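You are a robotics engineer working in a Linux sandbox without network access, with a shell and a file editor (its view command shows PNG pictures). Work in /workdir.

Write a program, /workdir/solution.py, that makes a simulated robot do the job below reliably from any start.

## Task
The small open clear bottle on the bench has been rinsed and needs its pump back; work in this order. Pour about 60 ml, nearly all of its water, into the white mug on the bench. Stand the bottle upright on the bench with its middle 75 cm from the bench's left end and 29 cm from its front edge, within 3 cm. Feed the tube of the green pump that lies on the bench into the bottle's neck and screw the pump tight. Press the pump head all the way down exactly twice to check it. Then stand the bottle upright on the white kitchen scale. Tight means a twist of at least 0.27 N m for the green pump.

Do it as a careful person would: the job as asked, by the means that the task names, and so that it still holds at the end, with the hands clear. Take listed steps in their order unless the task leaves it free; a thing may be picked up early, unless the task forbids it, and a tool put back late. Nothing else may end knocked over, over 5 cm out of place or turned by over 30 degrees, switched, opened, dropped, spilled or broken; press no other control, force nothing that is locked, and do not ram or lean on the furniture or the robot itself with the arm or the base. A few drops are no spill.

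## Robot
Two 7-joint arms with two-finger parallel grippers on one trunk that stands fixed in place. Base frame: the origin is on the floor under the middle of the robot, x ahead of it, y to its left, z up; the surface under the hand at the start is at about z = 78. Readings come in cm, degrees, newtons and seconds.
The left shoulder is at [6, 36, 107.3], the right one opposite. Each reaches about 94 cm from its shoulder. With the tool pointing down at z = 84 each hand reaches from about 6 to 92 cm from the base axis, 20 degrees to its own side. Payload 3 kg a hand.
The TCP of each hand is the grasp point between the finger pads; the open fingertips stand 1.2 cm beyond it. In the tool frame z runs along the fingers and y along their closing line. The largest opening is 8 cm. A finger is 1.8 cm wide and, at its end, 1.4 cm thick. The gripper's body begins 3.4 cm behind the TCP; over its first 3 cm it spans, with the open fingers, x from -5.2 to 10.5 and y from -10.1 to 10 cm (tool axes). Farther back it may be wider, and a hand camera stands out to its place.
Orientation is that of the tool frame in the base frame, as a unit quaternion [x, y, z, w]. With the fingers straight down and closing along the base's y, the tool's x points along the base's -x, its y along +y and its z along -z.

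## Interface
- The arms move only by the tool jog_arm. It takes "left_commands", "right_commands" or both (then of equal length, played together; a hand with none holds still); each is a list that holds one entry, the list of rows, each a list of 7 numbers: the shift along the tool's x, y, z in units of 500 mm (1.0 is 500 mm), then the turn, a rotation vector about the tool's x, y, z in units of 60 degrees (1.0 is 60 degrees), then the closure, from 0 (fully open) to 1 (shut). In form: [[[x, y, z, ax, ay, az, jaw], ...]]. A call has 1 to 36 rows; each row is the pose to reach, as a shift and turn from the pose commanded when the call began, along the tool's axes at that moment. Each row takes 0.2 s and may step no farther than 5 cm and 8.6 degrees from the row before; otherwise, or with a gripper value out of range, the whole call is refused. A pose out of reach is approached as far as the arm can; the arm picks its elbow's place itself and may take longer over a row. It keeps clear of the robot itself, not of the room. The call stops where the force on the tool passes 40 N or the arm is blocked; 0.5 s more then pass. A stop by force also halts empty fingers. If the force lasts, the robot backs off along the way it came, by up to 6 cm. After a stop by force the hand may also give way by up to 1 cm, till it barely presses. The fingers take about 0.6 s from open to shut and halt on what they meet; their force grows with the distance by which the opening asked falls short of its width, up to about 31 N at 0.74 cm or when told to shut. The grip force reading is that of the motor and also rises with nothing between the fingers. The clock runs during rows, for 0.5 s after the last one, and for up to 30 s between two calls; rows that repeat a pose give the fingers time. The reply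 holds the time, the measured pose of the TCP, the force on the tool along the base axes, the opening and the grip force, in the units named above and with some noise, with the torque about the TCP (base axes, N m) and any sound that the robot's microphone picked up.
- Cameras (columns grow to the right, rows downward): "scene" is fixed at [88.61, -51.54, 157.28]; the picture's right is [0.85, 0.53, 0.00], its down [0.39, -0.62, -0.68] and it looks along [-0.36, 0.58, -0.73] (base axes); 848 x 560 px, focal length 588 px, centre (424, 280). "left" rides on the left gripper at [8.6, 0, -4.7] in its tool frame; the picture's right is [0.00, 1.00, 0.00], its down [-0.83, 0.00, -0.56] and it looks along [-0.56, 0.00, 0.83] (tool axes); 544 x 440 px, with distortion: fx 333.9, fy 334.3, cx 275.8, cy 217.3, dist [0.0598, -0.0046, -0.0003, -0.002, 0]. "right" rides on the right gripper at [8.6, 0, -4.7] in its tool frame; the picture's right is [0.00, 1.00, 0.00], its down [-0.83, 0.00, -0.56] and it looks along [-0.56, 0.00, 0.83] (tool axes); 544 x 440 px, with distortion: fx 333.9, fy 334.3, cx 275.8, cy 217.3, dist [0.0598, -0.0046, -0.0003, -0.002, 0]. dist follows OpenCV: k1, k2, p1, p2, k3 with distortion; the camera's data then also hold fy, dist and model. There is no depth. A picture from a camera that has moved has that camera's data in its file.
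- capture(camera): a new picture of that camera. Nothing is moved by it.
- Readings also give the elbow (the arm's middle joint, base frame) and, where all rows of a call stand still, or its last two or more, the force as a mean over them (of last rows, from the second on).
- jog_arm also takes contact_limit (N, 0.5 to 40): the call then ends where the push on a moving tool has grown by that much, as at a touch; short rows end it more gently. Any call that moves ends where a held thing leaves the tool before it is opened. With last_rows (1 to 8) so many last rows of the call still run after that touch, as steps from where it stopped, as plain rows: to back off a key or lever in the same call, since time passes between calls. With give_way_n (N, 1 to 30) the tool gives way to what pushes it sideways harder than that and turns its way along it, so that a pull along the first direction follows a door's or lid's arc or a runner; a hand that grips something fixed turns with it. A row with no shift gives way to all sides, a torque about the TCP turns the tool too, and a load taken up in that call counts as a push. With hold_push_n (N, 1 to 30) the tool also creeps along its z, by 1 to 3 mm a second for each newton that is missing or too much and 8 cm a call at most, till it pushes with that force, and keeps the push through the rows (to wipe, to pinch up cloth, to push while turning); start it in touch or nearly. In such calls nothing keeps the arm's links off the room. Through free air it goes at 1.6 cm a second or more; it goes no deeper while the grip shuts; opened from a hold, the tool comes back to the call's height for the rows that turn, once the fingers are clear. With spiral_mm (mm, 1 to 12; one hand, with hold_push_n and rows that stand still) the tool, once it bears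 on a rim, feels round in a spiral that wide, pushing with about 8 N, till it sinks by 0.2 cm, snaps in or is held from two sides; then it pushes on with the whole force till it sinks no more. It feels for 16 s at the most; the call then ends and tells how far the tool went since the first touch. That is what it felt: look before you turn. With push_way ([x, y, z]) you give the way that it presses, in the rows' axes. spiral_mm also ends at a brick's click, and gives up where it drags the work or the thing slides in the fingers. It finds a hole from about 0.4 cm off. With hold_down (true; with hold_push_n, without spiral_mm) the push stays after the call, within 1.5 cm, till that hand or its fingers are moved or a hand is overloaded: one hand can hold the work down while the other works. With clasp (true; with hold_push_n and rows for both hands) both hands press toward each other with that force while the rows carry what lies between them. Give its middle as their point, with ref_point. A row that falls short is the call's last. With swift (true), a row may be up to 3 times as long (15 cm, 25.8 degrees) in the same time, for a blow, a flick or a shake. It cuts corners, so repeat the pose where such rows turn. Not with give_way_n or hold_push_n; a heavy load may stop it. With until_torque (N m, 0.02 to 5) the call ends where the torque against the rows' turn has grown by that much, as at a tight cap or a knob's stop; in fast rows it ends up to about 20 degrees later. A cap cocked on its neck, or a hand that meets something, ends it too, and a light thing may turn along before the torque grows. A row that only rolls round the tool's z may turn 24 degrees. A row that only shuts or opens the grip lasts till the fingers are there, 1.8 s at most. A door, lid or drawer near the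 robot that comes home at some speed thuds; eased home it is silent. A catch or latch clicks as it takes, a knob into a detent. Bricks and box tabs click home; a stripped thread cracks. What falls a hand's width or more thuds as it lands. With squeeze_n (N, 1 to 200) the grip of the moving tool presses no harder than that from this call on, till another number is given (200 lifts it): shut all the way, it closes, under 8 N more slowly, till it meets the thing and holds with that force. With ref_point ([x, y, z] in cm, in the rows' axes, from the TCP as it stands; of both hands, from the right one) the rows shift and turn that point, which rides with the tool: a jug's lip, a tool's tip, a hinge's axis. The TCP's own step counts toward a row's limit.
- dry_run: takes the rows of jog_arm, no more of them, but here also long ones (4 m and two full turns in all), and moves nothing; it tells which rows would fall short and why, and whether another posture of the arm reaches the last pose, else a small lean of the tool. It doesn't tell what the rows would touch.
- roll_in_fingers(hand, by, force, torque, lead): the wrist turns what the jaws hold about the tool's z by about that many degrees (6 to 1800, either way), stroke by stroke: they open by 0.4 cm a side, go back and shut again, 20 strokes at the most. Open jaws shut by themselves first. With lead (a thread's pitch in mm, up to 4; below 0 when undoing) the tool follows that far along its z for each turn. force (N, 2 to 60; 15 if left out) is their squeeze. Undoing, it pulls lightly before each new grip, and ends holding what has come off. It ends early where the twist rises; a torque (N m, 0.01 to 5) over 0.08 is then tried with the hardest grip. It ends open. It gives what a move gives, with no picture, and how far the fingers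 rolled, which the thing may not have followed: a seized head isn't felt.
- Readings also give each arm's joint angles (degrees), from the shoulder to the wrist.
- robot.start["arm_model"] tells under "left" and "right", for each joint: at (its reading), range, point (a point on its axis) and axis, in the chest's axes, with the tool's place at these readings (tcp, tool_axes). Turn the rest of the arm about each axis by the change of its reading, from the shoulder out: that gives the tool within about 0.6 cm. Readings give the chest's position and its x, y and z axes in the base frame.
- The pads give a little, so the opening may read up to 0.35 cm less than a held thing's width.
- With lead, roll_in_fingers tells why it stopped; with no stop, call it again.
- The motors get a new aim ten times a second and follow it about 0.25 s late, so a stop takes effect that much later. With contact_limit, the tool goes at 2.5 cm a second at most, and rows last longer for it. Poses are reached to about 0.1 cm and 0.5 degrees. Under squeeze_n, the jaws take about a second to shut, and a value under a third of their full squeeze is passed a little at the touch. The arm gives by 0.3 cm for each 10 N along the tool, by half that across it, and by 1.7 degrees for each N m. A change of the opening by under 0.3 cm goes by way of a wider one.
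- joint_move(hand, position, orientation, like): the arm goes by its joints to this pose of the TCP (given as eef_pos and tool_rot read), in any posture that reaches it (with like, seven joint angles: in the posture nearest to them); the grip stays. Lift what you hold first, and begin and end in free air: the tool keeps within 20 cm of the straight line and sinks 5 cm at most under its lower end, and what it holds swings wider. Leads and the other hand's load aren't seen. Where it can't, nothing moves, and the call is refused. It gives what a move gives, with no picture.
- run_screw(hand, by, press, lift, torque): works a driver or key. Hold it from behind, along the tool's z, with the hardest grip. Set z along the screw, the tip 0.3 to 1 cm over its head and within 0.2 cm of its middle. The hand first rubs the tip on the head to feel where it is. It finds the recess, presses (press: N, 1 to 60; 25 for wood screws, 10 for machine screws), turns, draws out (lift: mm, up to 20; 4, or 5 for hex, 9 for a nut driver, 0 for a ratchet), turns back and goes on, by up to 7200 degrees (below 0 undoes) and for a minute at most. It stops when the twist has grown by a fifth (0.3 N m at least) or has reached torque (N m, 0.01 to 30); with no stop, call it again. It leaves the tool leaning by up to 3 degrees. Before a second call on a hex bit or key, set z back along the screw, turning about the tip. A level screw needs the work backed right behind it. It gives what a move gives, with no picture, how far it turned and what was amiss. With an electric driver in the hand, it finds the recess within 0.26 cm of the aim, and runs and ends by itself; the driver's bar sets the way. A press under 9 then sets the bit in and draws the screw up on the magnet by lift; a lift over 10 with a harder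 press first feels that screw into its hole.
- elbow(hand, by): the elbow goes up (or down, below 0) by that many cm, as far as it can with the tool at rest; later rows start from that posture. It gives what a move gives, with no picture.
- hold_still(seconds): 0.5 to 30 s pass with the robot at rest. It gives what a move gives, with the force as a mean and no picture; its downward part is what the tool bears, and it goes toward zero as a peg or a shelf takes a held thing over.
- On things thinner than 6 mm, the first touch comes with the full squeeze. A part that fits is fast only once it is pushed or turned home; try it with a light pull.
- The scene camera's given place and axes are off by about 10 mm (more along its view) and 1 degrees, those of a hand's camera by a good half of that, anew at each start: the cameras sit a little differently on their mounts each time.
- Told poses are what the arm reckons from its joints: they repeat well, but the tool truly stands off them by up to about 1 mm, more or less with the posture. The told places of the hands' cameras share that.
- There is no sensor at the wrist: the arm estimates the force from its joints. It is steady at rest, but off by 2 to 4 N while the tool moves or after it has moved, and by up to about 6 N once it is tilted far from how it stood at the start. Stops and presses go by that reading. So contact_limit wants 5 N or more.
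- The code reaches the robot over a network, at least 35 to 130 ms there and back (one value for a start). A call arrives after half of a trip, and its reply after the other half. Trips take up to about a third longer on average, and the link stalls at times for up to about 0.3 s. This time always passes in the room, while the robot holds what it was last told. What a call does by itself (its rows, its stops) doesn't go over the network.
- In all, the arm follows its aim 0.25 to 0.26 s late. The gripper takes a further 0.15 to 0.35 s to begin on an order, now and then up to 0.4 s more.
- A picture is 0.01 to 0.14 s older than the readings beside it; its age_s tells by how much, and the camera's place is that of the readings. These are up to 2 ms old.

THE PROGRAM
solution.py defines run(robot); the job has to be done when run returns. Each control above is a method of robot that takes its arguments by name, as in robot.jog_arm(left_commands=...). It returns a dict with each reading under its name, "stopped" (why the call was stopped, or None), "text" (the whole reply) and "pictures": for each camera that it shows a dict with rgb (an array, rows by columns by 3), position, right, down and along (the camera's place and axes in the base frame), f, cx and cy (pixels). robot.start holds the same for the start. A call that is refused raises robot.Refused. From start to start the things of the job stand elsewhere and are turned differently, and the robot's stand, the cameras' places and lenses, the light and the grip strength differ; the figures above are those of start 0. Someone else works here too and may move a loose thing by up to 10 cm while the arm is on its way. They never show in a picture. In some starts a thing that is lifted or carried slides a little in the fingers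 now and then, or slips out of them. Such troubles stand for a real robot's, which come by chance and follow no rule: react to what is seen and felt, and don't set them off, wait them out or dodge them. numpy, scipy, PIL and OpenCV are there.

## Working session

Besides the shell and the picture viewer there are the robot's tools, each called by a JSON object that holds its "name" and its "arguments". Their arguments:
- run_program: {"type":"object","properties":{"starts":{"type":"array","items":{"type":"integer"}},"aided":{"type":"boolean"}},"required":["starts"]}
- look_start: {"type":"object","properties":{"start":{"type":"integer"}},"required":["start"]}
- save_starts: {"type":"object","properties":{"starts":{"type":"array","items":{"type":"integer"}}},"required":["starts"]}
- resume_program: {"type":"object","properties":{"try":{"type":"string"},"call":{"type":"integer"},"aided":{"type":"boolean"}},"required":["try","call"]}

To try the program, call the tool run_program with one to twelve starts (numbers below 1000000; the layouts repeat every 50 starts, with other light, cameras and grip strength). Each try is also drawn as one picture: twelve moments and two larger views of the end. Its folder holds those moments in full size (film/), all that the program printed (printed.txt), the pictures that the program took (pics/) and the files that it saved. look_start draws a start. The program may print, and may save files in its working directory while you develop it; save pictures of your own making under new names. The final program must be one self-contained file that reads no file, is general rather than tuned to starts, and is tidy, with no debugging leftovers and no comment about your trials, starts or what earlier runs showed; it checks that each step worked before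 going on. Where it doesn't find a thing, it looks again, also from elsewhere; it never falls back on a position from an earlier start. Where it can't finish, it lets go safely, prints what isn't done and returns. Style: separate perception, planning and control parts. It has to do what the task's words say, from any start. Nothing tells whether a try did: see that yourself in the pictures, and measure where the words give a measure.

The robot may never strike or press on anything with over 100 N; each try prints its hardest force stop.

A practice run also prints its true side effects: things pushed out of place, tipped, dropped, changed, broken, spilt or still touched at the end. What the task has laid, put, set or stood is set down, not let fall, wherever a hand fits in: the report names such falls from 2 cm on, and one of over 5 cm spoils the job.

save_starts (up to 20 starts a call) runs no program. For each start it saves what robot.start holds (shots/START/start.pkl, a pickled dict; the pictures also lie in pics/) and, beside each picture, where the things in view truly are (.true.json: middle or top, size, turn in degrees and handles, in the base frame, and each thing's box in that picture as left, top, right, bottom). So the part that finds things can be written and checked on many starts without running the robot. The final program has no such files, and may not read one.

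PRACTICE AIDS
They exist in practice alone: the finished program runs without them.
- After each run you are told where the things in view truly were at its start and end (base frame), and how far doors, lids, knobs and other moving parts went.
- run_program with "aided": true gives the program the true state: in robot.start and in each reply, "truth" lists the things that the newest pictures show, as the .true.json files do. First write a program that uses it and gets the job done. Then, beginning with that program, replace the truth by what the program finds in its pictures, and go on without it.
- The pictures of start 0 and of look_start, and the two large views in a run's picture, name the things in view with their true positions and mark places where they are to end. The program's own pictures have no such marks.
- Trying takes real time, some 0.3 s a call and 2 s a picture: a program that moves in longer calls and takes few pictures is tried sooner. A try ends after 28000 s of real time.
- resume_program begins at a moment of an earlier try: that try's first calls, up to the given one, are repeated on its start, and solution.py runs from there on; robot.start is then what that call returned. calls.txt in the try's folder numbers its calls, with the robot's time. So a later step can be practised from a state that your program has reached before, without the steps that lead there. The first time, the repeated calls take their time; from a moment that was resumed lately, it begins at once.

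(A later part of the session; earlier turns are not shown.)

```bash
cd /workdir && ls && ls dev dev/parts && wc -l dev/parts/* && python dev/rep.py 021
```

```text
dev
pics
runs
shots
solution.py
start0
dev:
across.py
base.py
build.py
cam.py
doc.txt
e1.py
e2.py
e3.py
e4.py
e5.py
e6.py
e7.py
e8.py
e9.py
ed.py
fake.py
fault.py
kin.py
lg.sh
lib.py
mkfault.py
mont.py
parts
parts_bak_1521
pourk.py
pourk2.py
pourk3.py
pourk4.py
rep.py
show.py
summ.py
tr.sh
wrap.py

dev/parts:
a_geom.py
b_mount.py
c_things.py
d_plan.py
e_control.py
  213 dev/parts/a_geom.py
   38 dev/parts/b_mount.py
  383 dev/parts/c_things.py
  280 dev/parts/d_plan.py
  731 dev/parts/e_control.py
 1645 total
021_start203 lower1 spiral1 seg34 twist 0.12 0.36 0.60 drift0.1 tilt1 yaw+2 press .*....*... maxF20
021_start205 lower1 spiral1 seg42 twist 0.07 0.40 0.48 drift0.1 tilt1 yaw-3 press .*.....*... maxF24
     !!!!! TROUBLE Missed('the bottle is not in front of the fingers') 
     !!!!! TROUBLE Missed('the pump is not under the fingers') 
     !!!!! TROUBLE Missed('the bottle is not in front of the fingers') 
021_start206 lower1 spiral1 seg23 twist 0.27 0.52 drift0.0 tilt1 yaw+0 press .*....*... maxF26
     !!!!! TROUBLE Missed('what the right hand held has slipped') 
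021_start209 lower1 spiral1 seg31 twist 0.46 0.33 drift0.1 tilt0 yaw-2 press .*....*... maxF21
     !!!!! TROUBLE Missed('what the right hand held has slipped') 
      [('44', 'stand_on_bench/stand_at_goal/hover', "heard: thud'")]
021_start210 lower1 spiral1 seg32 twist 0.07 -0.01 0.08 0.47 0.42 drift0.0 tilt1 yaw+1 press .*.....*.... maxF22
     !!!!! TROUBLE Missed('what the left hand held has slipped') 
     !!!!! TROUBLE Missed('the fallen bottle is out of reach') 
     !!!!! TROUBLE Missed('the fallen bottle is out of reach') 
     !!!!! TROUBLE Missed('the fallen bottle is out of reach') 
     !!!!! TROUBLE Missed('the fallen bottle is out of reach') 
      [('256', 'stand_on_scale/hover', "heard: thud'")]
021_start211 lower1 spiral0 seg29 twist 0.01 0.05 0.53 0.30 drift0.0 tilt1 yaw+1 press .*....*... maxF24
     !!!!! TROUBLE Missed('what the left hand held has slipped') 
021_start213 lower1 spiral1 seg25 twist 0.11 0.21 0.56 drift0.1 tilt1 yaw-8 press .*....*... maxF24
     !!!!! TROUBLE Missed('what the right hand held has slipped') 
      [('93', 'feed_tube/insert_pump/lower_tube', "heard: thud'")]
021_start216 lower0 spiral0 seg0 twist  press 
     !!!!! TROUBLE Missed('what the right hand held has slipped') 
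     !!!!! TROUBLE Missed('the fingers met something on their way to the fallen bottle') 
     !!!!! TROUBLE Missed('the fingers met something on their way to the fallen bottle') 
     !!!!! TROUBLE Missed('the fingers met something on their way to the fallen bottle') 
     !!!!! TROUBLE Missed('the fingers met something on their way to the fallen bottle') 
      [('44', 'stand_on_bench/stand_at_goal/hover', "heard: thud'")]Traceback (most recent call last):
  File "/workdir/dev/rep.py", line 22, in <module>
    out.append('drift%.1f tilt%d yaw%+d'%(np.linalg.norm(B-B[0],axis=1).max(),max(t),y[-1]-y[0]))
                                                           ~^^^
IndexError: index 0 is out of bounds for axis 0 with size 0
```

```bash
cd /workdir && cat dev/parts/e_control.py
```

```text
OPEN, AJAR, SHUT = 0.0, 0.42, 1.0
ON_RIM = 0.38
TRIES = 5

HeldBottle = namedtuple("HeldBottle", "grip mouth home")
HeldPump = namedtuple("HeldPump", "collar pitch bias home")


class Missed(Exception):
    """A step did not work out; it may be tried again."""


def check(condition, trouble):
    if not condition:
        raise Missed(trouble)


class Hand:
    """One arm with its gripper and camera; both hands share the dict of the latest readings."""

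    def __init__(self, robot, readings, side):
        self.robot, self.readings, self.side = robot, readings, side
        self.jaw, self.width, self.load, self.aim = OPEN, 8.0, None, self.pose
        self.shots, self.mount, self.wood = [], None, None
        self.eye = self.in_tool(robot.start["pictures"][side]["position"])
        self.view_of(robot.start["pictures"][side])

    def reading(self, name):
        return np.array(self.readings[f"{self.side}_{name}"])

    @property
    def pose(self):
        return self.reading("eef_pos"), Rotation.from_quat(self.reading("tool_rot")).as_matrix()

    def in_tool(self, point):
        tcp, axes = self.pose
        return axes.T @ (point - tcp)

    def in_base(self, point):
        tcp, axes = self.pose
        return tcp + axes @ point

    def commands(self, start, poses):
        tcp, axes = start
        turns = unwound(Rotation.from_matrix([axes.T @ pose[1] for pose in poses]).as_rotvec(degrees=True))
        rows = [[*(axes.T @ (pose[0] - tcp) / 50), *(turned / 60), self.jaw] for pose, turned in zip(poses, turns)]
        return {f"{self.side}_commands": [np.round(rows, 5).tolist()]}

    def reaches(self, poses):
        rows = interpolated(self.pose, poses, 40, 40)
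        return "every row is in reach" in self.robot.dry_run(**self.commands(self.pose, rows))["text"]

    def jog(self, start, poses, **options):
        """One call through the poses, reckoned from start; gives the reason if it was stopped."""
        reply = self.robot.jog_arm(**self.commands(start, poses), **options)
        self.readings.update(reply)
        self.aim = self.pose if reply["stopped"] else poses[-1]
        if self.load and ("left the tool" in (reply["stopped"] or "") or self.reading("opening") < self.width - 1.25):
            self.rest(1)
            self.width = self.reading("opening")
            self.load = self.load if self.width > 0.3 else None
            raise Missed(f"what the {self.side} hand held has slipped")
        return reply["stopped"]

    def follow(self, poses, step, angle, **options):
        """Goes through the poses in as few calls as may be; gives the reason if it was stopped."""
        ahead = interpolated(self.pose, poses, step, angle)
        while ahead:
            axes = self.pose[1]
            batch = list(itertools.takewhile(lambda pose: angle_between(axes, pose[1]) < 100, ahead[:36]))
            ahead = ahead[len(batch):]
            stopped = self.jog(self.pose, batch, **options)
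            if stopped:
                return stopped
            tcp, axes = self.pose
            check(np.linalg.norm(tcp - batch[-1][0]) < 2.5 and angle_between(axes, batch[-1][1]) < 8,
                  f"the {self.side} arm fell short")
        return None

    def move(self, *poses, step=4.5, angle=7):
        stopped = self.follow(poses, step, angle)
        check(not stopped, stopped)

    def travel(self, pose):
        self.move(*way_to(self.side, self.pose, pose))

    def feel(self, pose, limit=6, step=0.25):
        """Goes slowly toward the pose; tells whether something was touched on the way."""
        return bool(self.follow([pose], step, 3, contact_limit=limit))

    def lower(self, pose):
        """Lowers what is held toward the pose by feel, till it bears on something twice running at one height."""
        for _ in range(6):
            height = self.pose[0][2]
            if not self.feel(pose, step=0.45) or height - self.pose[0][2] < 0.4:
                return

    def push(self, *poses, step=0.3, angle=6):
        """Moves the aim through the poses, whatever the arm gives under its load."""
        stopped = self.jog(self.aim, interpolated(self.aim, poses, step, angle))
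        check(not stopped, stopped)

    def wiggle_down(self):
        """Presses down lightly and feels round in a small spiral till what is held sinks."""
        self.jog(self.pose, [self.pose], hold_push_n=6, spiral_mm=4, push_way=(self.pose[1].T @ -Z).tolist())
        self.aim = self.pose

    def grip(self, jaw, squeeze=200):
        self.jaw = jaw
        self.readings.update(self.robot.jog_arm(**self.commands(self.aim, [self.aim]), squeeze_n=squeeze))
        self.width = self.reading("opening")
        return self.width

    def rest(self, seconds=0.5):
        self.readings.update(self.robot.hold_still(seconds=seconds))

    def look(self):
        self.rest()
        return self.view_of(self.robot.capture(camera=self.side)["pictures"][self.side])

    def view_of(self, picture):
        """Makes a view of a new picture; the first ones with open fingers also tell how the camera is mounted."""
        picture, opening = dict(picture, position=self.in_base(self.eye)), float(self.reading("opening"))
        if len(self.shots) < 5 and (opening > 7.5 or not self.shots):
            self.shots.append((picture, self.pose, opening))
            self.mount = find_mount(self.shots)[0]
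        overview = picture["position"][2] > 120
        view = View(picture, self.mount, None if overview else self.wood)
        self.wood = view.wood, view.wood_light
        hide_fingers(view, self.pose, opening)
        return view

    def park(self):
        """Unless it holds something: opens the fingers, draws them back, and goes out of the way."""
        if self.load:
            return
        if self.jaw != OPEN:
            self.grip(OPEN)
        tcp, axes = park_pose(self.side)
        try:
            if np.linalg.norm(self.pose[0] - tcp) > 2:
                self.travel((tcp, axes))
        except Missed:
            check(self.pose[0][2] > CLEAR_Z - 2, f"the {self.side} hand does not get clear")
            self.readings.update(self.robot.joint_move(
                hand=self.side, position=tcp.tolist(), orientation=Rotation.from_matrix(axes).as_quat().tolist(),
                like=list(self.robot.start[f"{self.side}_joint angles"])))


class Job:
    """The steps of the job. Each one first sees to what it needs, so that it can be tried again."""

    def __init__(self, robot):
        readings = dict(robot.start)
        self.left, self.right = self.hands = [Hand(robot, readings, side) for side in SIDES]
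        self.goal = None
        self.known = {}
        self.fallen = None
        self.handled = self.poured = self.spilled = self.capped = False
        self.mismatch = np.zeros(3)
        self.presses = 0

    # Finding things

    def find_goal(self):
        self.right.park()
        for pose in corner_poses():
            self.left.move(pose)
            corner = find_bench_corner(self.left.look())
            if corner:
                self.goal = goal_on_bench(*corner)
                return
        raise Missed("the bench's corner is not to be seen")

    def vacant(self, xy, *names):
        """Which of these spots are not taken by the named things."""
        solids = solids_of(self.known)
        return np.all([np.ones(len(xy))] + [distances(places(xy), solids[n]) > 1.5 for n in names if n in solids], 0)

    def sight_bottle(self, view, near, reach):
        """The bottle's foot, or None. If it has fallen: the spot under its middle; its direction is then noted."""
        def allowed(xy):
            return self.vacant(xy, "mug", "scale") & (np.abs(xy[:, 0] - self.goal[0]) < 28)

        ground = BENCH_Z
        if self.capped:
            if "scale" in self.known and distances(places(np.array([near])), solids_of(self.known)["scale"])[0] <= 0:
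                ground = SCALE_TOP
            (foot, stands), least = find_capped_bottle(view, near, reach, ground), SURE["capped bottle"]
            fallen, lies = find_fallen_capped_bottle(view, near, reach, ground)
        else:
            if "mug" in self.known:
                view.hide(at_height(self.known["mug"], 0) + np.vstack([disc(MUG_RADIUS, z) for z in (BENCH_Z, MUG_TOP)]))
            (foot, stands), least = find_bottle(view, near, reach, allowed), SURE["bottle" if reach > 20 else "near bottle"]
            fallen, lies = find_fallen_bottle(view, near, reach, allowed) if self.handled else (None, 0)
        self.fallen = fallen[2] if lies > max(stands + 0.05, SURE["fallen bottle"]) else None
        if self.fallen is not None:
            return at_height(fallen, ground)
        return at_height(foot, ground) if stands > least else None

    def sight(self, name, view, near, reach):
        """Looks for a thing in this view; notes its place and gives it if it is there."""
        if name == "bottle":
            place = self.sight_bottle(view, near, reach)
        else:
            finder = {"pump": find_pump, "scale": find_scale,
                      "mug": lambda *where: find_mug(*where, lambda xy: self.vacant(xy, "scale"))}[name]
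            place, fit = finder(view, near, reach)
            place = place if fit > SURE[name] else None
        if place is not None:
            self.known[name] = place
        return place

    def survey(self, *names):
        """Looks over the bench with the empty hands, from one place after another, till these things are found."""
        for side, pose in survey_poses(self.goal):
            hand = self.left if side == "left" else self.right
            missing = [name for name in names if name not in self.known]
            if missing and not hand.load:
                self.make_room(hand)
                hand.travel(pose)
                view = hand.look()
                for name in missing:
                    self.sight(name, view, self.goal, SEARCHED[name])

    def look_again(self):
        """Finds anew what stands about, since any of it may have been moved."""
        names = [name for name in self.known if name != "bottle"]
        for name in names:
            del self.known[name]
        self.survey(*names)

    def place_of(self, name):
        self.survey(name)
        check(name in self.known, f"the {name} is not to be seen")
        return self.known[name]

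    def look_down_on(self, name, hand, pose_over):
        """Goes to the pose over a thing and follows the thing till it is seen right there."""
        for _ in range(4):
            place = self.place_of(name)
            self.make_room(hand)
            hand.travel(pose_over(place))
            del self.known[name]
            seen = self.sight(name, hand.look(), place, 14)
            if seen is not None and apart(seen, place) < 3:
                return seen
        raise Missed(f"the {name} is not where it seemed to be")

    def make_room(self, hand):
        (self.right if hand is self.left else self.left).park()

    # Handling the bottle

    def see_mouth(self, hand, grip, expected, view, span):
        """The mouth of the bottle between the fingers; under the pump it is told by the collar."""
        upright = hand.pose[1] @ hand_frame(0, grip.pitch).T
        sunk = self.capped * (MOUTH_Z - COLLAR_Z) * upright[:, 2]
        seen, fit = find_collar(view, expected - sunk, upright) if self.capped else find_mouth(
            view, expected, upright, span)
        check(fit > SURE["collar" if self.capped else "mouth"], "the bottle's neck is not to be seen in the fingers")
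        return seen + sunk

    def follow_mouth(self, hand, view=None, standing=False):
        """Notes how the bottle sits in the hand by now, and gives its mouth in the base frame."""
        grip, mouth, home = hand.load
        mouth = self.see_mouth(hand, grip, hand.in_base(mouth), view or hand.look(),
                               (0.9, 0.3, 0.8) if standing else (1.6, 0.16, 1.2))
        lean = lean_in_fingers(grip, hand.in_tool(mouth))
        if abs(lean) > 5 and not standing:
            grip = grip._replace(pitch=np.clip(grip.pitch - lean + 3 * np.sign(lean), 0, 25))
        hand.load = HeldBottle(grip, hand.in_tool(mouth), home)
        return mouth

    def grips_at(self, hand, foot, kind):
        grips = by_room(kind(hand.side, foot), foot, self.known)
        check(grips, "there is no room for the hand beside the bottle")
        return grips

    def line_up(self, hand, foot):
        """Checks from the side that the open bottle is still on foot, and gives foot corrected across the fingers."""
        place, fit = find_bottle(hand.look(), foot, 11, lambda xy: self.vacant(xy, "mug", "scale"))
        check(fit > SURE["near bottle"], "the bottle is not to be seen from the side")
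        sideways = hand.pose[1][:, 1]
        aside = (at_height(place, foot[2]) - foot) @ sideways
        check(abs(aside) < 1.5 and apart(place, foot) < 2.6, "the bottle is not in front of the fingers")
        return foot + aside * sideways

    def take_bottle(self, hand, kind):
        """Grips the standing bottle, with a look from above, one from the side and one between the fingers."""
        self.standing_bottle()
        foot = self.look_down_on("bottle", hand, lambda at: grip_approach(at, self.grips_at(hand, at, kind)[0])[0])
        check(self.fallen is None, "the bottle has fallen over")
        grip = next((g for g in self.grips_at(hand, foot, kind) if hand.reaches(grip_approach(foot, g))), None)
        check(grip, "the bottle is out of reach")
        self.handled = True
        hand.move(*grip_approach(foot, grip)[1:3])
        if not self.capped:
            foot = self.line_up(hand, foot)
        hand.move(grip_pose(foot, grip, 6, 0.4), grip_pose(foot, grip), step=2)
        mouth = self.see_mouth(hand, grip, foot + MOUTH_Z * Z, hand.look(), (1.8, 0.9, 0.4))
        foot = self.known["bottle"] = at_height(mouth, foot[2])
        if apart(grip_pose(foot, grip)[0], hand.pose[0]) > 0.15:
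            hand.move(grip_pose(foot, grip))
        check(3.2 < hand.grip(SHUT) < 5.2, "the fingers did not close on the bottle")
        hand.load = HeldBottle(grip, hand.in_tool(foot + MOUTH_Z * Z) * (1, 0, 1), foot)
        self.follow_mouth(hand, standing=True)

    def lift_bottle(self, hand):
        tcp, axes = hand.pose
        self.known.pop("bottle", None)
        if tcp[2] < CARRY_Z - 1:
            hand.move((at_height(tcp, CARRY_Z), axes), step=1.5)
        self.follow_mouth(hand)

    def hover(self, hand, foot):
        """Carries the bottle to hang upright a little above foot, turned so that the hand has room there."""
        self.lift_bottle(hand)
        held = hand.load.grip
        kind = pour_grips if held.lead == SIDES[hand.side] else hold_grips
        for grip in self.grips_at(hand, foot, kind):
            grip = grip._replace(pitch=held.pitch)
            tcp, axes = carried_to(foot, grip, hand.load.mouth)
            above = at_height(tcp, CARRY_Z), axes
< truncated lines 327-402 >
... how the pump sits in the right hand by now; the first look, at a known pitch, gauges the others."""
        hand = self.right
        (collar, pitch), fit = find_held_pump(hand.look(), hand.pose)
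        check(fit > SURE["held pump"], "the pump is not to be seen in the fingers")
        bias = pitch - PUMP_PITCH if hand.load.bias is None else hand.load.bias
        hand.load = hand.load._replace(collar=collar, pitch=pitch - bias, bias=bias)
        check(abs(collar[0]) < 1 and -0.5 < collar[2] < 1.1 and -5 < hand.load.pitch < 35,
              "the pump sits badly in the fingers")

    def take_pump(self):
        """Picks the lying pump up by its collar and swings it upright."""
        hand = self.right
        pump = self.look_down_on("pump", hand, lambda at: pump_approach(at)[0])
        solids = solids_of(self.known)
        check(clearance(pump_approach(pump), [solids[name] for name in solids if name != "pump"]) > 0.3,
              "there is no room for the hand at the pump")
        hand.move(pump_approach(pump)[1])
        pump = self.sight("pump", hand.look(), pump, 4)
        check(pump is not None, "the pump is not under the fingers")
        hand.jaw = 0.3
        hand.move(pump_approach(pump)[2])
        seen, fit = fit_lying_pump(hand.look(), [pump])
        check(fit > SURE["pump"] and apart(seen, pump) < 0.6, "the pump is not between the fingers")
        check(not hand.feel(pump_approach(pump)[3], 8, 0.5), "the fingers met something on their way to the pump")
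        check(abs(hand.grip(SHUT) - 2 * COLLAR_RADIUS) < 0.3, "the fingers did not close on the pump's collar")
        hand.load = HeldPump(None, None, None, pump)
        self.see_pump()
        tcp, axes = hand.pose
        hand.move((tcp + 4 * Z, axes), step=1)
        self.see_pump()
        hanging, upright = pump_waiting(self.goal)
        hand.move(*way_to(hand.side, hand.pose, hanging), upright)

    def lay_pump_down(self):
        hand = self.right
        tcp, axes = pump_approach(hand.load.home)[3]
        hanging, upright = pump_waiting(self.goal)
        hand.move(upright, hanging, *way_to(hand.side, hanging, (at_height(tcp, CLEAR_Z), axes)))
        hand.lower((tcp, axes))
        hand.load = None
        hand.grip(0.3)
        hand.move((hand.pose[0] + 8 * Z, axes))

    def lower_tube(self, mouth, yaw, lean):
        """Lowers the pump from above till its collar is just over the mouth; tells if the tube went in freely."""
        right = self.right
        for height in (2, 0.8):
            self.see_pump()
            right.move(pump_upright(mouth + (height - TUBE_TIP) * Z, yaw, right.load, lean), step=3)
        held = right.load
        if right.feel(pump_upright(mouth + (-1.5 - TUBE_TIP) * Z, yaw, held, lean)):
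            return False
        if right.feel(pump_upright(mouth + 4.2 * Z, yaw, held, lean), step=0.5):
            return False
        self.see_pump()
        return abs(right.load.pitch - held.pitch) < 6 and not right.feel(pump_upright(mouth + 1.3 * Z, yaw, right.load))

    def seat_collar(self, mouth, yaw):
        """Centres the collar over the mouth, as the left camera sees both, and lowers it; tells if it went on."""
        left, right = self.hands

        def collar():
            """Where the right hand reckons the collar to be, and where the left camera sees it."""
            reckoned = right.in_base(right.load.collar)
            seen, fit = find_collar(left.look(), reckoned, np.eye(3))
            check(fit > SURE["collar"], "the pump's collar is not to be seen over the bottle")
            return np.array([reckoned, seen])

        def seated():
            return collar()[:, 2].mean() < mouth[2] + ON_RIM

        aside = left.pose[1][:, 1]
        self.mismatch = aside * (np.subtract(*collar()) @ aside)
        right.move(pump_upright(mouth + self.mismatch + 1.2 * Z, yaw, right.load))
        right.feel(pump_upright(mouth + self.mismatch - 0.8 * Z, yaw, right.load), step=0.15)
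        if seated():
            return True
        right.wiggle_down()
        return seated()

    def insert_pump(self, lean):
        """One go at feeding the tube and seating the collar; tells if the pump is on the neck after it."""
        left, right = self.hands
        mouth = self.follow_mouth(left, standing=True)
        yaw = stroke_yaws(mouth, left.load.grip)[0]
        try:
            if self.lower_tube(mouth, yaw, lean) and self.seat_collar(mouth, yaw):
                return True
        except Missed:
            slipped = right.reading("opening") < 1.5
            if slipped and find_collar(left.look(), mouth + 0.3 * Z, np.eye(3))[1] > SURE["collar"]:
                return True
            raise
        tcp, axes = right.pose
        right.move((at_height(tcp, CLEAR_Z + 1), axes), step=2)
        return False

    def twist(self):
        """The torque about the upright between the two hands as last read, give or take a steady offset."""
        return (self.right.reading("ft_torque")[2] - self.left.reading("ft_torque")[2]) / 2

    def slack_twist(self):
        twists = []
        for _ in range(3):
            self.right.rest()
            twists.append(self.twist())
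        return np.mean(twists)

    def stroke(self, collar, first, last):
        """Turns the gripped collar on, bit by bit; ends early and tells so if the left hand feels it."""
        left, right = self.hands
        slack = left.reading("ft_torque")[2]
        for yaws in np.split(np.linspace(first, last, 16)[1:], 3):
            right.push(*(collar_pose(collar - THREAD_LEAD * (first - yaw) / 360 * Z, yaw) for yaw in yaws))
            if slack - left.reading("ft_torque")[2] > 0.22:
                return True
        return False

    def press(self, collar):
        """Pushes the pump's head down till it sinks no more, lets it up again, and gives how far it sank."""
        right = self.right
        right.rest()
        unloaded, sunk = right.reading("contact_force")[2], [-STROKE]
        for depth in (0.8, 1.8, 2.1, 2.4, 2.7):
            right.push(press_pose(collar, -depth))
            force = right.reading("contact_force")[2] - unloaded
            if force > 3.5:
                sunk.append(press_pose(collar, 0)[0][2] - right.pose[0][2])
            if not 3.5 < force < 27 or sunk[-1] < sunk[-2] + 0.07:
                break
        right.push(press_pose(collar, 0.7))
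        return sunk[-1]

    def hold_bottle(self):
        if self.holder() is not self.left:
            self.take_bottle(self.left, hold_grips)

    def see_collar(self):
        """The collar on the held bottle, as the right hand reckons places."""
        return self.follow_mouth(self.left, standing=True) - (MOUTH_Z - COLLAR_Z) * Z + self.mismatch

    # The steps

    def pour(self):
        if self.poured:
            return
        self.survey("scale", "mug", "pump", "bottle")
        mug = self.place_of("mug")
        hand = min(self.hands, key=lambda hand: apart(shoulder(hand.side), mug))
        self.take_bottle(hand, pour_grips)
        self.lift_bottle(hand)

        def tipped(style, *tilts):
            return [pour_pose(hand.side, hand.load.grip, hand.load.mouth, mug, style, tilt) for tilt in tilts]

        def lookout(style):
            return mug_lookout(hand.side, hand.load.grip, hand.load.mouth, mug, style)

        for _ in range(3):
            style = next((s for s in POUR_STYLES if hand.reaches([lookout(s)] + tipped(s, 30, 50, 70, 85, 100, 115))), None)
            check(style, "the mug is out of reach")
            hand.move(lookout(style), step=3)
            view, aimed_at = hand.look(), self.known.pop("mug")
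            self.follow_mouth(hand, view)
            mug, fit = find_mug(view, aimed_at, 13, lambda xy: True, 0.6)
            check(fit > SURE["near mug"], "the mug is not where it was")
            self.known["mug"] = mug
            if apart(mug, aimed_at) < 2:
                break
        else:
            raise Missed("the mug does not stay in its place")
        hand.move(*tipped(style, 30, 50), step=2, angle=5)
        view = hand.look()
        self.follow_mouth(hand, view)
        check(find_mug(view, mug, 0.8, lambda xy: True, 0.4)[1] > SURE["near mug"], "the mug is not under the bottle")
        hand.move(*tipped(style, 60, 70), angle=4)
        hand.move(*tipped(style, 78, 85, 92, 100, 108, 115), angle=1.8)
        hand.rest(2)
        self.poured = True
        hand.move(*tipped(style, 100, 85, 70, 50, 30), lookout(style), step=3, angle=6)

    def stand_on_bench(self):
        if not self.holder():
            self.take_bottle(self.left, hold_grips)
        check(apart(self.stand_at_goal(self.holder()), self.goal) < 2, "the bottle stands off its place")

    def feed_tube(self):
        left, right = self.hands
        bottle = solids_of({"bottle": self.standing_bottle()})["bottle"]
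        if clearance(pump_approach(self.place_of("pump")), [bottle]) < 1:
            self.hold_bottle()
            self.lift_bottle(left)
            left.move((left.pose[0] + 20 * Y, left.pose[1]), step=3)
        self.take_pump()
        self.hold_bottle()
        if apart(left.in_base(left.load.mouth), self.goal) > 2.5:
            self.hover(left, self.goal)
            self.set_down(left, self.goal)
        check(any(self.insert_pump(lean) for lean in (0, 2.5, -2.5)), "the tube does not go into the neck")
        self.capped, right.load = True, None
        del self.known["pump"]
        right.grip(AJAR)

    def screw_tight(self):
        right = self.right
        self.hold_bottle()
        collar = self.see_collar()
        first, last = stroke_yaws(collar, self.left.load.grip)
        if np.linalg.norm(right.pose[0] - collar) > 2:
            tcp, axes = collar_pose(collar, first - 30, 8)
            above, *way_in = way_out("right", tcp, axes)[::-1]
            right.travel(above)
            right.move(*way_in, (tcp, axes), collar_pose(collar, first - 30))
        right.move(collar_pose(collar, first))
        twists = []
        for _ in range(20):
            check(abs(right.grip(SHUT, 30) - 2 * COLLAR_RADIUS) < 0.3, "the fingers did not close on the collar")
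            on_rim = collar[2] > BENCH_Z + MOUTH_Z + ON_RIM
            if on_rim:
                right.wiggle_down()
            resisted = not on_rim and self.stroke(collar, first, last)
            gripped = self.twist()
            right.grip(AJAR)
            if resisted:
                twists.append(gripped - self.slack_twist())
            right.push(collar_pose(collar, first))
            seen = self.see_collar()
            check(apart(seen, collar) < 0.7, "the bottle shifted in the fingers")
            collar = at_height(collar, seen[2])
            if surely_tight(twists):
                right.push(collar_pose(collar, first - 20))
                check(collar[2] < BENCH_Z + COLLAR_Z + 0.25, "the pump jammed before it was down")
                return
        raise Missed("the pump does not get tight")

    def press_twice(self):
        right = self.right
        self.hold_bottle()
        collar = self.see_collar()
        above = drawn_in("right", press_pose(collar, 7))
        right.travel(above)
        right.grip(SHUT)
        right.move(press_pose(collar, 0.7))
        while self.presses < 2:
            sunk = self.press(collar)
            self.presses += sunk > 0.65 * STROKE
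            check(sunk > 0.8 * STROKE, "the pump's head did not go all the way down")
        right.move(above)

    def stand_on_scale(self):
        left, right = self.hands
        scale = self.place_of("scale")
        self.hold_bottle()
        right.travel(scale_lookout(scale))
        for hovering in (False, True, True):
            if hovering:
                self.hover(left, pan_of(scale))
            view, aimed_at = right.look(), self.known.pop("scale")
            view.hide(left.pose[0] + HAND_POINTS @ left.pose[1].T)
            scale, fit = find_scale(view, aimed_at, 13, 0.5, (aimed_at[2], 30))
            check(fit > SURE["scale"], "the scale is not where it was")
            scale[2] += 180 * (abs(wrap(scale[2] - aimed_at[2])) > 90)
            self.known["scale"] = scale
            if hovering and apart(scale, aimed_at) < 1.5:
                break
        else:
            raise Missed("the scale does not stay in its place")
        self.set_down(left, pan_of(scale))
        right.park()
        foot = self.release_bottle(left)
        check(foot[2] == SCALE_TOP and apart(foot, pan_of(scale)) < 3.5, "the bottle stands off the scale's pan")

    # Letting go

    def let_go(self):
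        """Puts back what is held and parks both hands; a hand that can't put its load down keeps it."""
        def clear_right():
            if isinstance(self.right.load, HeldPump):
                tcp, axes = self.right.pose
                self.right.move((at_height(tcp, max(tcp[2], CLEAR_Z + 4)), axes), step=2)
                self.right.move(pump_waiting(self.goal)[-1])
            self.right.park()

        def put_bottle_back():
            hand = self.holder()
            if hand:
                (here, turned), (tcp, axes) = hand.pose, carried_to(hand.load.home, hand.load.grip, hand.load.mouth)
                if apart(here, tcp) > 1.5 or angle_between(turned, axes) > 15:
                    hand.move((at_height(here, max(here[2], CLEAR_Z)), turned), (at_height(tcp, CLEAR_Z), axes), step=3)
                if np.linalg.norm(here - tcp) > 1:
                    hand.lower((tcp - 1.5 * Z, axes))
                self.known["bottle"], hand.load = hand.load.home, None

        def put_pump_back():
            if isinstance(self.right.load, HeldPump):
                self.lay_pump_down()

        for action in (clear_right, put_bottle_back, self.left.park, put_pump_back, self.right.park):
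            try:
                action()
            except Exception as trouble:
                print("While letting go:", trouble)


STEPS = (("find the bottle's place on the bench", Job.find_goal),
         ("pour the water into the mug", Job.pour),
         ("stand the bottle on its place", Job.stand_on_bench),
         ("feed the pump's tube into the neck", Job.feed_tube),
         ("screw the pump tight", Job.screw_tight),
         ("press the pump twice", Job.press_twice),
         ("stand the bottle on the scale", Job.stand_on_scale))


def run(robot):
    job = Job(robot)
    for index, (name, step) in enumerate(STEPS):
        for attempt in range(TRIES):
            try:
                if attempt and job.known:
                    job.look_again()
                step(job)
                break
            except Exception as trouble:
                print(f"Could not {name}: {trouble}")
                job.let_go()
        else:
            print("Not done:", "; ".join(name for name, _ in STEPS[index:]))
            return
    job.let_go()
    print("Not done: the pouring, as the bottle fell over with water in it" if job.spilled else "Done.")
```

```bash
cd /workdir && sed -n 322,408p dev/parts/e_control.py
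```

```text
        kind = pour_grips if held.lead == SIDES[hand.side] else hold_grips
        for grip in self.grips_at(hand, foot, kind):
            grip = grip._replace(pitch=held.pitch)
            tcp, axes = carried_to(foot, grip, hand.load.mouth)
            above = at_height(tcp, CARRY_Z), axes
            if hand.reaches([above] + grip_approach(foot, grip)[::-1]):
                hand.load = hand.load._replace(grip=grip)
                hand.move(above, step=3)
                self.follow_mouth(hand)
                return hand.lower(carried_to(foot + 2 * Z, hand.load.grip, hand.load.mouth))
        raise Missed("the bottle's place is out of reach")

    def set_down(self, hand, foot):
        """Lowers the hovering bottle by feel till it stands, and keeps hold of it."""
        self.follow_mouth(hand)
        for _ in range(3):
            touched = hand.feel(carried_to(foot - Z, hand.load.grip, hand.load.mouth))
            mouth = self.follow_mouth(hand)
            if touched and abs(mouth[2] - foot[2] - MOUTH_Z) < 0.6:
                self.known["bottle"] = at_height(mouth, foot[2])
                hand.load = hand.load._replace(home=self.known["bottle"])
                return
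        raise Missed("the bottle did not come to stand")

    def release_bottle(self, hand):
        """Lets go of the standing bottle, and gives its place as seen from above."""
        grip, foot = hand.load.grip, self.known.pop("bottle")
        hand.load = None
        hand.grip(OPEN)
        tcp, axes = hand.pose
        hand.move((tcp - 4 * heading(grip.yaw) + 0.4 * Z, axes), *grip_approach(foot, grip)[2::-1], step=3)
        seen = self.sight("bottle", hand.look(), foot, 6)
        check(seen is not None and self.fallen is None, "the bottle does not stand where it was let go")
        return seen

    def stand_at_goal(self, hand):
        self.hover(hand, self.goal)
        self.set_down(hand, self.goal)
        return self.release_bottle(hand)

    def standing_bottle(self):
        """The bottle's foot. If it has fallen over, it is first picked up from above and stood on its place."""
        spot, direction = self.place_of("bottle"), self.fallen
        if direction is None:
            return spot

        def can_pick(hand):
            first, *rest = fallen_approach(hand.side, spot, direction)
            return not hand.load and hand.reaches(way_to(hand.side, hand.pose, first) + rest)

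        for hand in self.hands:
            hand.park()
        hand = next(filter(can_pick, self.hands), None)
        check(hand, "the fallen bottle is out of reach")
        grip = self.grips_at(hand, self.goal, hold_grips if hand is self.left else pour_grips)[0]
        spot = self.look_down_on("bottle", hand, lambda at: fallen_approach(hand.side, at, direction)[0])
        if self.fallen is None:
            return spot
        check(abs(wrap(self.fallen - direction)) < 30, "the fallen bottle lies another way than it seemed")
        _, over, at = fallen_approach(hand.side, spot, self.fallen)
        hand.jaw = 0.15
        hand.move(over)
        hand.lower(at)
        check(hand.pose[0][2] < at[0][2] + 0.9, "the fingers met something on their way to the fallen bottle")
        del self.known["bottle"]
        check(3.2 < hand.grip(SHUT) < 5.2, "the fingers did not close on the fallen bottle")
        grip = grip._replace(pitch=RAISING_PITCH)
        mouth = spot + LYING_AXIS * Z + MOUTH_Z / 2 * heading(self.fallen)
        hand.load = HeldBottle(grip, hand.in_tool(mouth) * (1, 0, 1), self.goal)
        self.fallen, self.spilled = None, not self.poured
        hand.move(over, step=1.5)
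        hand.move(*raising(over, self.goal, grip), step=3)
        return self.stand_at_goal(hand)

    def holder(self):
        return next((hand for hand in self.hands if isinstance(hand.load, HeldBottle)), None)

    # Handling the pump

    def see_pump(self):
        """Notes how the pump sits in the right hand by now; the first look, at a known pitch, gauges the others."""
        hand = self.right
        (collar, pitch), fit = find_held_pump(hand.look(), hand.pose)
        check(fit > SURE["held pump"], "the pump is not to be seen in the fingers")
        bias = pitch - PUMP_PITCH if hand.load.bias is None else hand.load.bias
        hand.load = hand.load._replace(collar=collar, pitch=pitch - bias, bias=bias)
        check(abs(collar[0]) < 1 and -0.5 < collar[2] < 1.1 and -5 < hand.load.pitch < 35,
```

```bash
cd /workdir && cat dev/parts/d_plan.py
```

```text
SIDES = {"left": 1, "right": -1}
CAMERA = np.array([8.6, 0, -4.7])
PAD_MIDDLE = 0.3
PUMP_PITCH, RAISING_PITCH = 14, 8
THREAD_LEAD = 0.33
TIGHT, TWIST_NOISE = 0.27, 0.12
CARRY_Z, CLEAR_Z = 96.0, 104.0
WRIST, EASY_REACH = 21.0, 76.5

Grip = namedtuple("Grip", "side yaw pitch height lead")
Solid = namedtuple("Solid", "middle yaw half radius top")


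def filled(xs, ys, zs, step=1.5):
    return box(*(np.linspace(low, high, int((high - low) / step) + 2) for low, high in (xs, ys, zs)))


HAND_POINTS = np.vstack([
    filled((-1, 1), (-5.4, 5.4), (-3.4, 1.2)), filled((-2.3, 2.3), (-10.1, 10.1), (-6, -3.4)),
    filled((-3.2, 3.2), (-10.1, 10.1), (-10, -6)), filled((-5.2, -2), (-2.3, 2.3), (-8, -3.4)),
    filled((7, 10.5), (-1.5, 1.5), (-7, -3.4)), *(disc(5.5, z) for z in range(-26, -10, 3))])


def distances(points, solid):
    """How far points are outside an upright solid with a rounded footprint."""
    local = ((points - at_height(solid.middle, 0)) @ turn(Z, solid.yaw))[:, :2]
    aside = np.linalg.norm(np.maximum(np.abs(local) - solid.half, 0), axis=1) - solid.radius
    above = points[:, 2] - solid.top
    return np.hypot(np.maximum(aside, 0), np.maximum(above, 0)) + np.minimum(np.maximum(aside, above), 0)


def clearance(poses, solids):
    """Least distance of the hand, along the way through these poses, from the solids."""
    points = np.vstack([tcp + HAND_POINTS @ axes.T for tcp, axes in interpolated(poses[0], poses, 2, 10)])
    return min((distances(points, solid).min() for solid in solids), default=np.inf)


def solids_of(known):
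    """The room that the known things take up."""
    shapes = {"mug": lambda mug: Solid(mug, 0, 0, MUG_RADIUS, MUG_TOP),
              "scale": lambda scale: Solid(scale, scale[2], SCALE_HALF[:2], 0, SCALE_TOP + 0.4),
              "pump": lambda pump: Solid(pump[:2] - 4 * heading(pump[2])[:2], pump[2], (6.5, 0), 2.5, BENCH_Z + 3),
              "bottle": lambda foot: Solid(foot, 0, 0, 2.5, foot[2] + MOUTH_Z)}
    return {name: shapes[name](place) for name, place in known.items()}


def handle_ring(mug):
    """The ring that the mug's handle may be anywhere in."""
    return Solid(mug, 0, 0, 7.8, MUG_TOP - 1)


def shoulder(side):
    return np.array([6.0, 36.0 * SIDES[side], 107.3])


def seen_from_shoulder(side, place):
    return bearing(at_height(place, 0) - shoulder(side))


def overreach(side, pose):
    """The level shift by which the wrist at this pose is beyond the arm's easy reach."""
    arm = pose[0] - WRIST * pose[1][:, 2] - shoulder(side)
    level = at_height(arm, 0)
    return unit(level) * max(np.linalg.norm(level) - np.sqrt(EASY_REACH ** 2 - arm[2] ** 2), 0)


def drawn_in(side, pose):
    return pose[0] - overreach(side, pose), pose[1]


def goal_on_bench(corner, inward):
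    return corner + 29 * heading(inward) - 75 * heading(inward + 90)


def camera_pose(eye, yaw, pitch):
    """Tool pose that puts the hand's camera at eye; it looks straight down at a pitch of 56."""
    axes = hand_frame(yaw, pitch)
    return np.asarray(eye, float) - axes @ CAMERA, axes


def park_pose(side):
    return np.array([44.0, 52.0 * SIDES[side], 120.0]), hand_frame(180, 90)


def corner_poses():
    return [camera_pose(eye, 180, 58) for eye in ((45, 45, 130), (45, 60, 132), (35, 50, 136), (55, 32, 132))]


def survey_poses(goal):
    """Hands and poses to look over the work from, the likeliest first."""
    stands = (("left", -5, 14, 74), ("right", -5, -20, 78), ("right", -2, -16, 94), ("left", -2, 12, 92),
              ("left", -8, 2, 62), ("left", -2, 26, 80), ("right", -8, -6, 62), ("right", -2, -32, 80))
    middle = np.array([min(goal[0], 61), goal[1], 128])
    return [(side, drawn_in(side, camera_pose(middle + (x, y, 0), 180, pitch))) for side, x, y, pitch in stands]


def yaw_and_pitch(axes):
    return bearing(np.cross(Z, axes[:, 1])), np.degrees(np.arctan2(-axes[2, 2], axes[2, 0]))


def way_out(side, tcp, axes):
    """Poses that draw a low hand back and up, and turn a level one's fingers down."""
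    yaw, pitch = yaw_and_pitch(axes)
    poses = []
    if pitch < 45 and tcp[2] < CLEAR_Z - 4:
        tcp = tcp - 8 * heading(yaw) + Z
        poses.append((tcp, axes))
    if tcp[2] < CLEAR_Z - 1:
        tcp = at_height(tcp, CLEAR_Z)
        poses.append((tcp, axes))
    if pitch < 45:
        poses.append((tcp, hand_frame(yaw + 35 * np.sign(wrap(yaw - seen_from_shoulder(side, tcp))), 56)))
    return [drawn_in(side, pose) for pose in poses]


def way_to(side, start, end):
    """Poses from start out into free air and on to end; a wide turn goes round the way that the wrist allows."""
    poses = way_out(side, *start)
    ends = (poses or [start])[-1], end
    stop = seen_from_shoulder(side, end[0]) - 30 * SIDES[side]
    first, last = ((yaw_and_pitch(axes)[0] - stop) % 360 + stop for _, axes in ends)
    if abs(first - last) > 130:
        poses.append(drawn_in(side, ((ends[0][0] + end[0]) / 2, hand_frame((first + last) / 2, 85))))
    return poses + [end]


def pour_grips(side, place):
    """Backhand grips, which leave the wrist room to tip the bottle."""
    sign = SIDES[side]
    return [Grip(side, seen_from_shoulder(side, place) + sign * (58 + more), 8, 6.5, sign)
            for more in (0, 10, -10, 20, -20, 30, 40)]


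def hold_grips(side, place):
    """Low, level forehand grips, which leave the other hand room at the neck."""
    return [Grip(side, -SIDES[side] * yaw, 0, 6.2, -SIDES[side]) for yaw in (60, 50, 70, 42, 80, 90)]


def by_room(grips, foot, known):
    """The grips that keep the hand off the other things, those with ample room first."""
    solids = [solid for name, solid in solids_of(known).items() if name != "bottle"]
    handles = [handle_ring(known["mug"])] if "mug" in known else []
    free = [grip for grip in grips if clearance(grip_approach(foot, grip), solids) > 0.2]
    return sorted(free, key=lambda grip: -min(clearance(grip_approach(foot, grip), handles), 0.8))


def grip_pose(foot, grip, back=0.0, up=0.0):
    return foot + (grip.height + up) * Z - (PAD_MIDDLE + back) * heading(grip.yaw), hand_frame(grip.yaw, grip.pitch)


def grip_approach(foot, grip):
    """Poses from looking down on the bottle, by way of looking at its side, to the grip."""
    above = camera_pose(foot + 30 * Z, grip.yaw + 35 * grip.lead, 56)
    between = grip_pose(foot, grip, 12, 9)[0], hand_frame(grip.yaw + 12 * grip.lead, 30)
    return [drawn_in(grip.side, above), drawn_in(grip.side, between), grip_pose(foot, grip, 9, 1.5),
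            grip_pose(foot, grip)]


def carried_to(foot, grip, mouth):
    """Tool pose that has the held bottle, with its mouth there in the tool's axes, upright on foot."""
    axes = hand_frame(grip.yaw, grip.pitch)
    return foot + MOUTH_Z * Z - axes @ mouth, axes


def lean_in_fingers(grip, mouth):
    """How far the held bottle, with its mouth there in the tool's axes, has swung about the pads, away from the hand."""
    ahead, _, up = hand_frame(0, grip.pitch) @ mouth
    return np.degrees(np.arctan2(ahead - PAD_MIDDLE, up))


def fallen_approach(side, spot, direction):
    """Poses from looking down on the bottle that lies on spot to gripping its middle, the camera on the mouth's side."""
    axes = hand_frame(direction, 90 + RAISING_PITCH)
    return [drawn_in(side, camera_pose(spot + 32 * Z + 8 * heading(direction), direction, 74)),
            (spot + 13 * Z, axes), (spot + (LYING_AXIS + PAD_MIDDLE) * Z, axes)]


def raising(start, foot, grip):
    """Poses that take the bottle from lying in the fingers at start to hanging upright over foot."""
    (above, turned), (tcp, axes) = grip_approach(foot, grip)[0], grip_pose(foot, grip)
    return way_to(grip.side, start, (at_height(above, CLEAR_Z), turned)) + [(at_height(tcp, CARRY_Z + 2), axes)]


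POUR_STYLES = ((40, 56, 64), (34, 58, 70), (28, 62, 76), (48, 62, 76), (20, 65, 80))


def pour_pose(side, grip, mouth, mug, style, tilt):
    """Tool pose with the bottle tipped by tilt and its lip over the mug; the hand stays above the handle."""
    sign, (outward, spin, last_spin) = SIDES[side], style
    upright = hand_frame(0, grip.pitch)
    axes = turn(Y, tilt) @ turn(Z, sign * np.interp(tilt, (85, 115), (spin, last_spin))) @ upright
    axes = turn(Z, seen_from_shoulder(side, mug) + sign * outward - bearing(axes[:, 2])) @ axes
    along = axes @ upright.T @ Z
    height = np.interp(tilt, (30, 50, 70, 90, 115), (12.5, 10, 7, 4.8, 3)) + 0.08 * (spin - 56)
    lip = at_height(mug, MUG_TOP + height) - 1.3 * unit(along * (1, 1, 0))
    return lip - MOUTH_RADIUS * unit(along * along[2] - Z) - axes @ mouth, axes


def mug_lookout(side, grip, mouth, mug, style):
    """A pose on the way to pouring from which the mug shows beside the held bottle."""
    axes = pour_pose(side, grip, mouth, mug, style, 25)[1]
    return at_height(mug, MUG_TOP) - axes @ (CAMERA + (-12.5, 11 * SIDES[side], 16.5)), axes


def pump_approach(pump):
    """Poses from looking down on the lying pump to gripping its collar, the camera on the head's side."""
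    collar, axes = lying_pump(pump)[0], hand_frame(pump[2], 90 + PUMP_PITCH)
    at = collar + 0.25 * Z
    return [camera_pose(collar + 30 * Z + 8 * heading(pump[2]), pump[2], 74),
            (at + 13 * Z + 3 * heading(pump[2]), axes), (at + 4 * Z, axes), (at, axes)]


def pump_upright(collar, yaw, held, lean=0.0):
    """Tool pose that has the held pump upright, or leaning so far away from the hand, with its collar there."""
    axes = hand_frame(yaw, held.pitch + lean)
    return collar - axes @ held.collar, axes


def pump_waiting(goal):
    """Poses that swing the lifted pump upright, off to the right of the bottle."""
    tcp = at_height(goal, CLEAR_Z) + (-3, -23, 0)
    return [(tcp, hand_frame(100, 70)), (tcp, hand_frame(70, PUMP_PITCH))]


def collar_pose(collar, yaw, back=0.0):
    return collar - (0.25 + back) * heading(yaw), hand_frame(yaw, PUMP_PITCH)


def stroke_yaws(collar, hold):
    """First and last yaw of a screwing stroke: within the right arm's reach and clear of the left hand."""
    ahead = seen_from_shoulder("right", collar)
    first, last = min(ahead + 96, hold.yaw + 190), max(ahead + 21, hold.yaw + 118)
    while first > last + 30 and overreach("right", collar_pose(collar, first)).any():
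        first -= 2
    return first, last


def surely_tight(twists):
    """Whether the last two or more twists that were felt are, on average, clear of the one that counts as tight."""
    return any(np.mean(twists[-n:]) > TIGHT + TWIST_NOISE / np.sqrt(n) for n in range(2, len(twists) + 1))


def press_pose(collar, above):
    """The shut fingers upright, their tips that far above the pump's head."""
    return collar + (HEAD_TOP + 1.2 + above) * Z, hand_frame(140, 90)


def pan_of(scale):
    return at_height(scale, SCALE_TOP) + 1.8 * heading(scale[2])


def scale_lookout(scale):
    """A place for the right camera from which the scale shows beside the left hand."""
    return drawn_in("right", camera_pose(at_height(scale, 119) - (4, 30, 0), 250, 92))


def interpolated(start, poses, step, angle):
    """Poses along straight lines through the given ones, no farther apart than step and angle."""
    dense = []
    for (p0, r0), (p1, r1) in zip([start] + list(poses), poses):
        rotation = Rotation.from_matrix(r0.T @ r1).as_rotvec()
        count = int(np.ceil(max(np.linalg.norm(p1 - p0) / step, np.degrees(np.linalg.norm(rotation)) / angle, 1)))
        dense += [(p0 + (p1 - p0) * share, r0 @ Rotation.from_rotvec(rotation * share).as_matrix())
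                  for share in np.arange(1, count + 1) / count]
    return dense


def angle_between(a, b):
    return float(np.degrees(Rotation.from_matrix(a.T @ b).magnitude()))


def unwound(turns):
    """Rotation vectors (degrees) that go on past half a turn instead of jumping to the other side."""
    turns = list(turns)
    for i in range(1, len(turns)):
        if np.linalg.norm(turns[i] - turns[i - 1]) > 180:
            turns[i] = turns[i] - 360 * unit(turns[i])
    return turns
```

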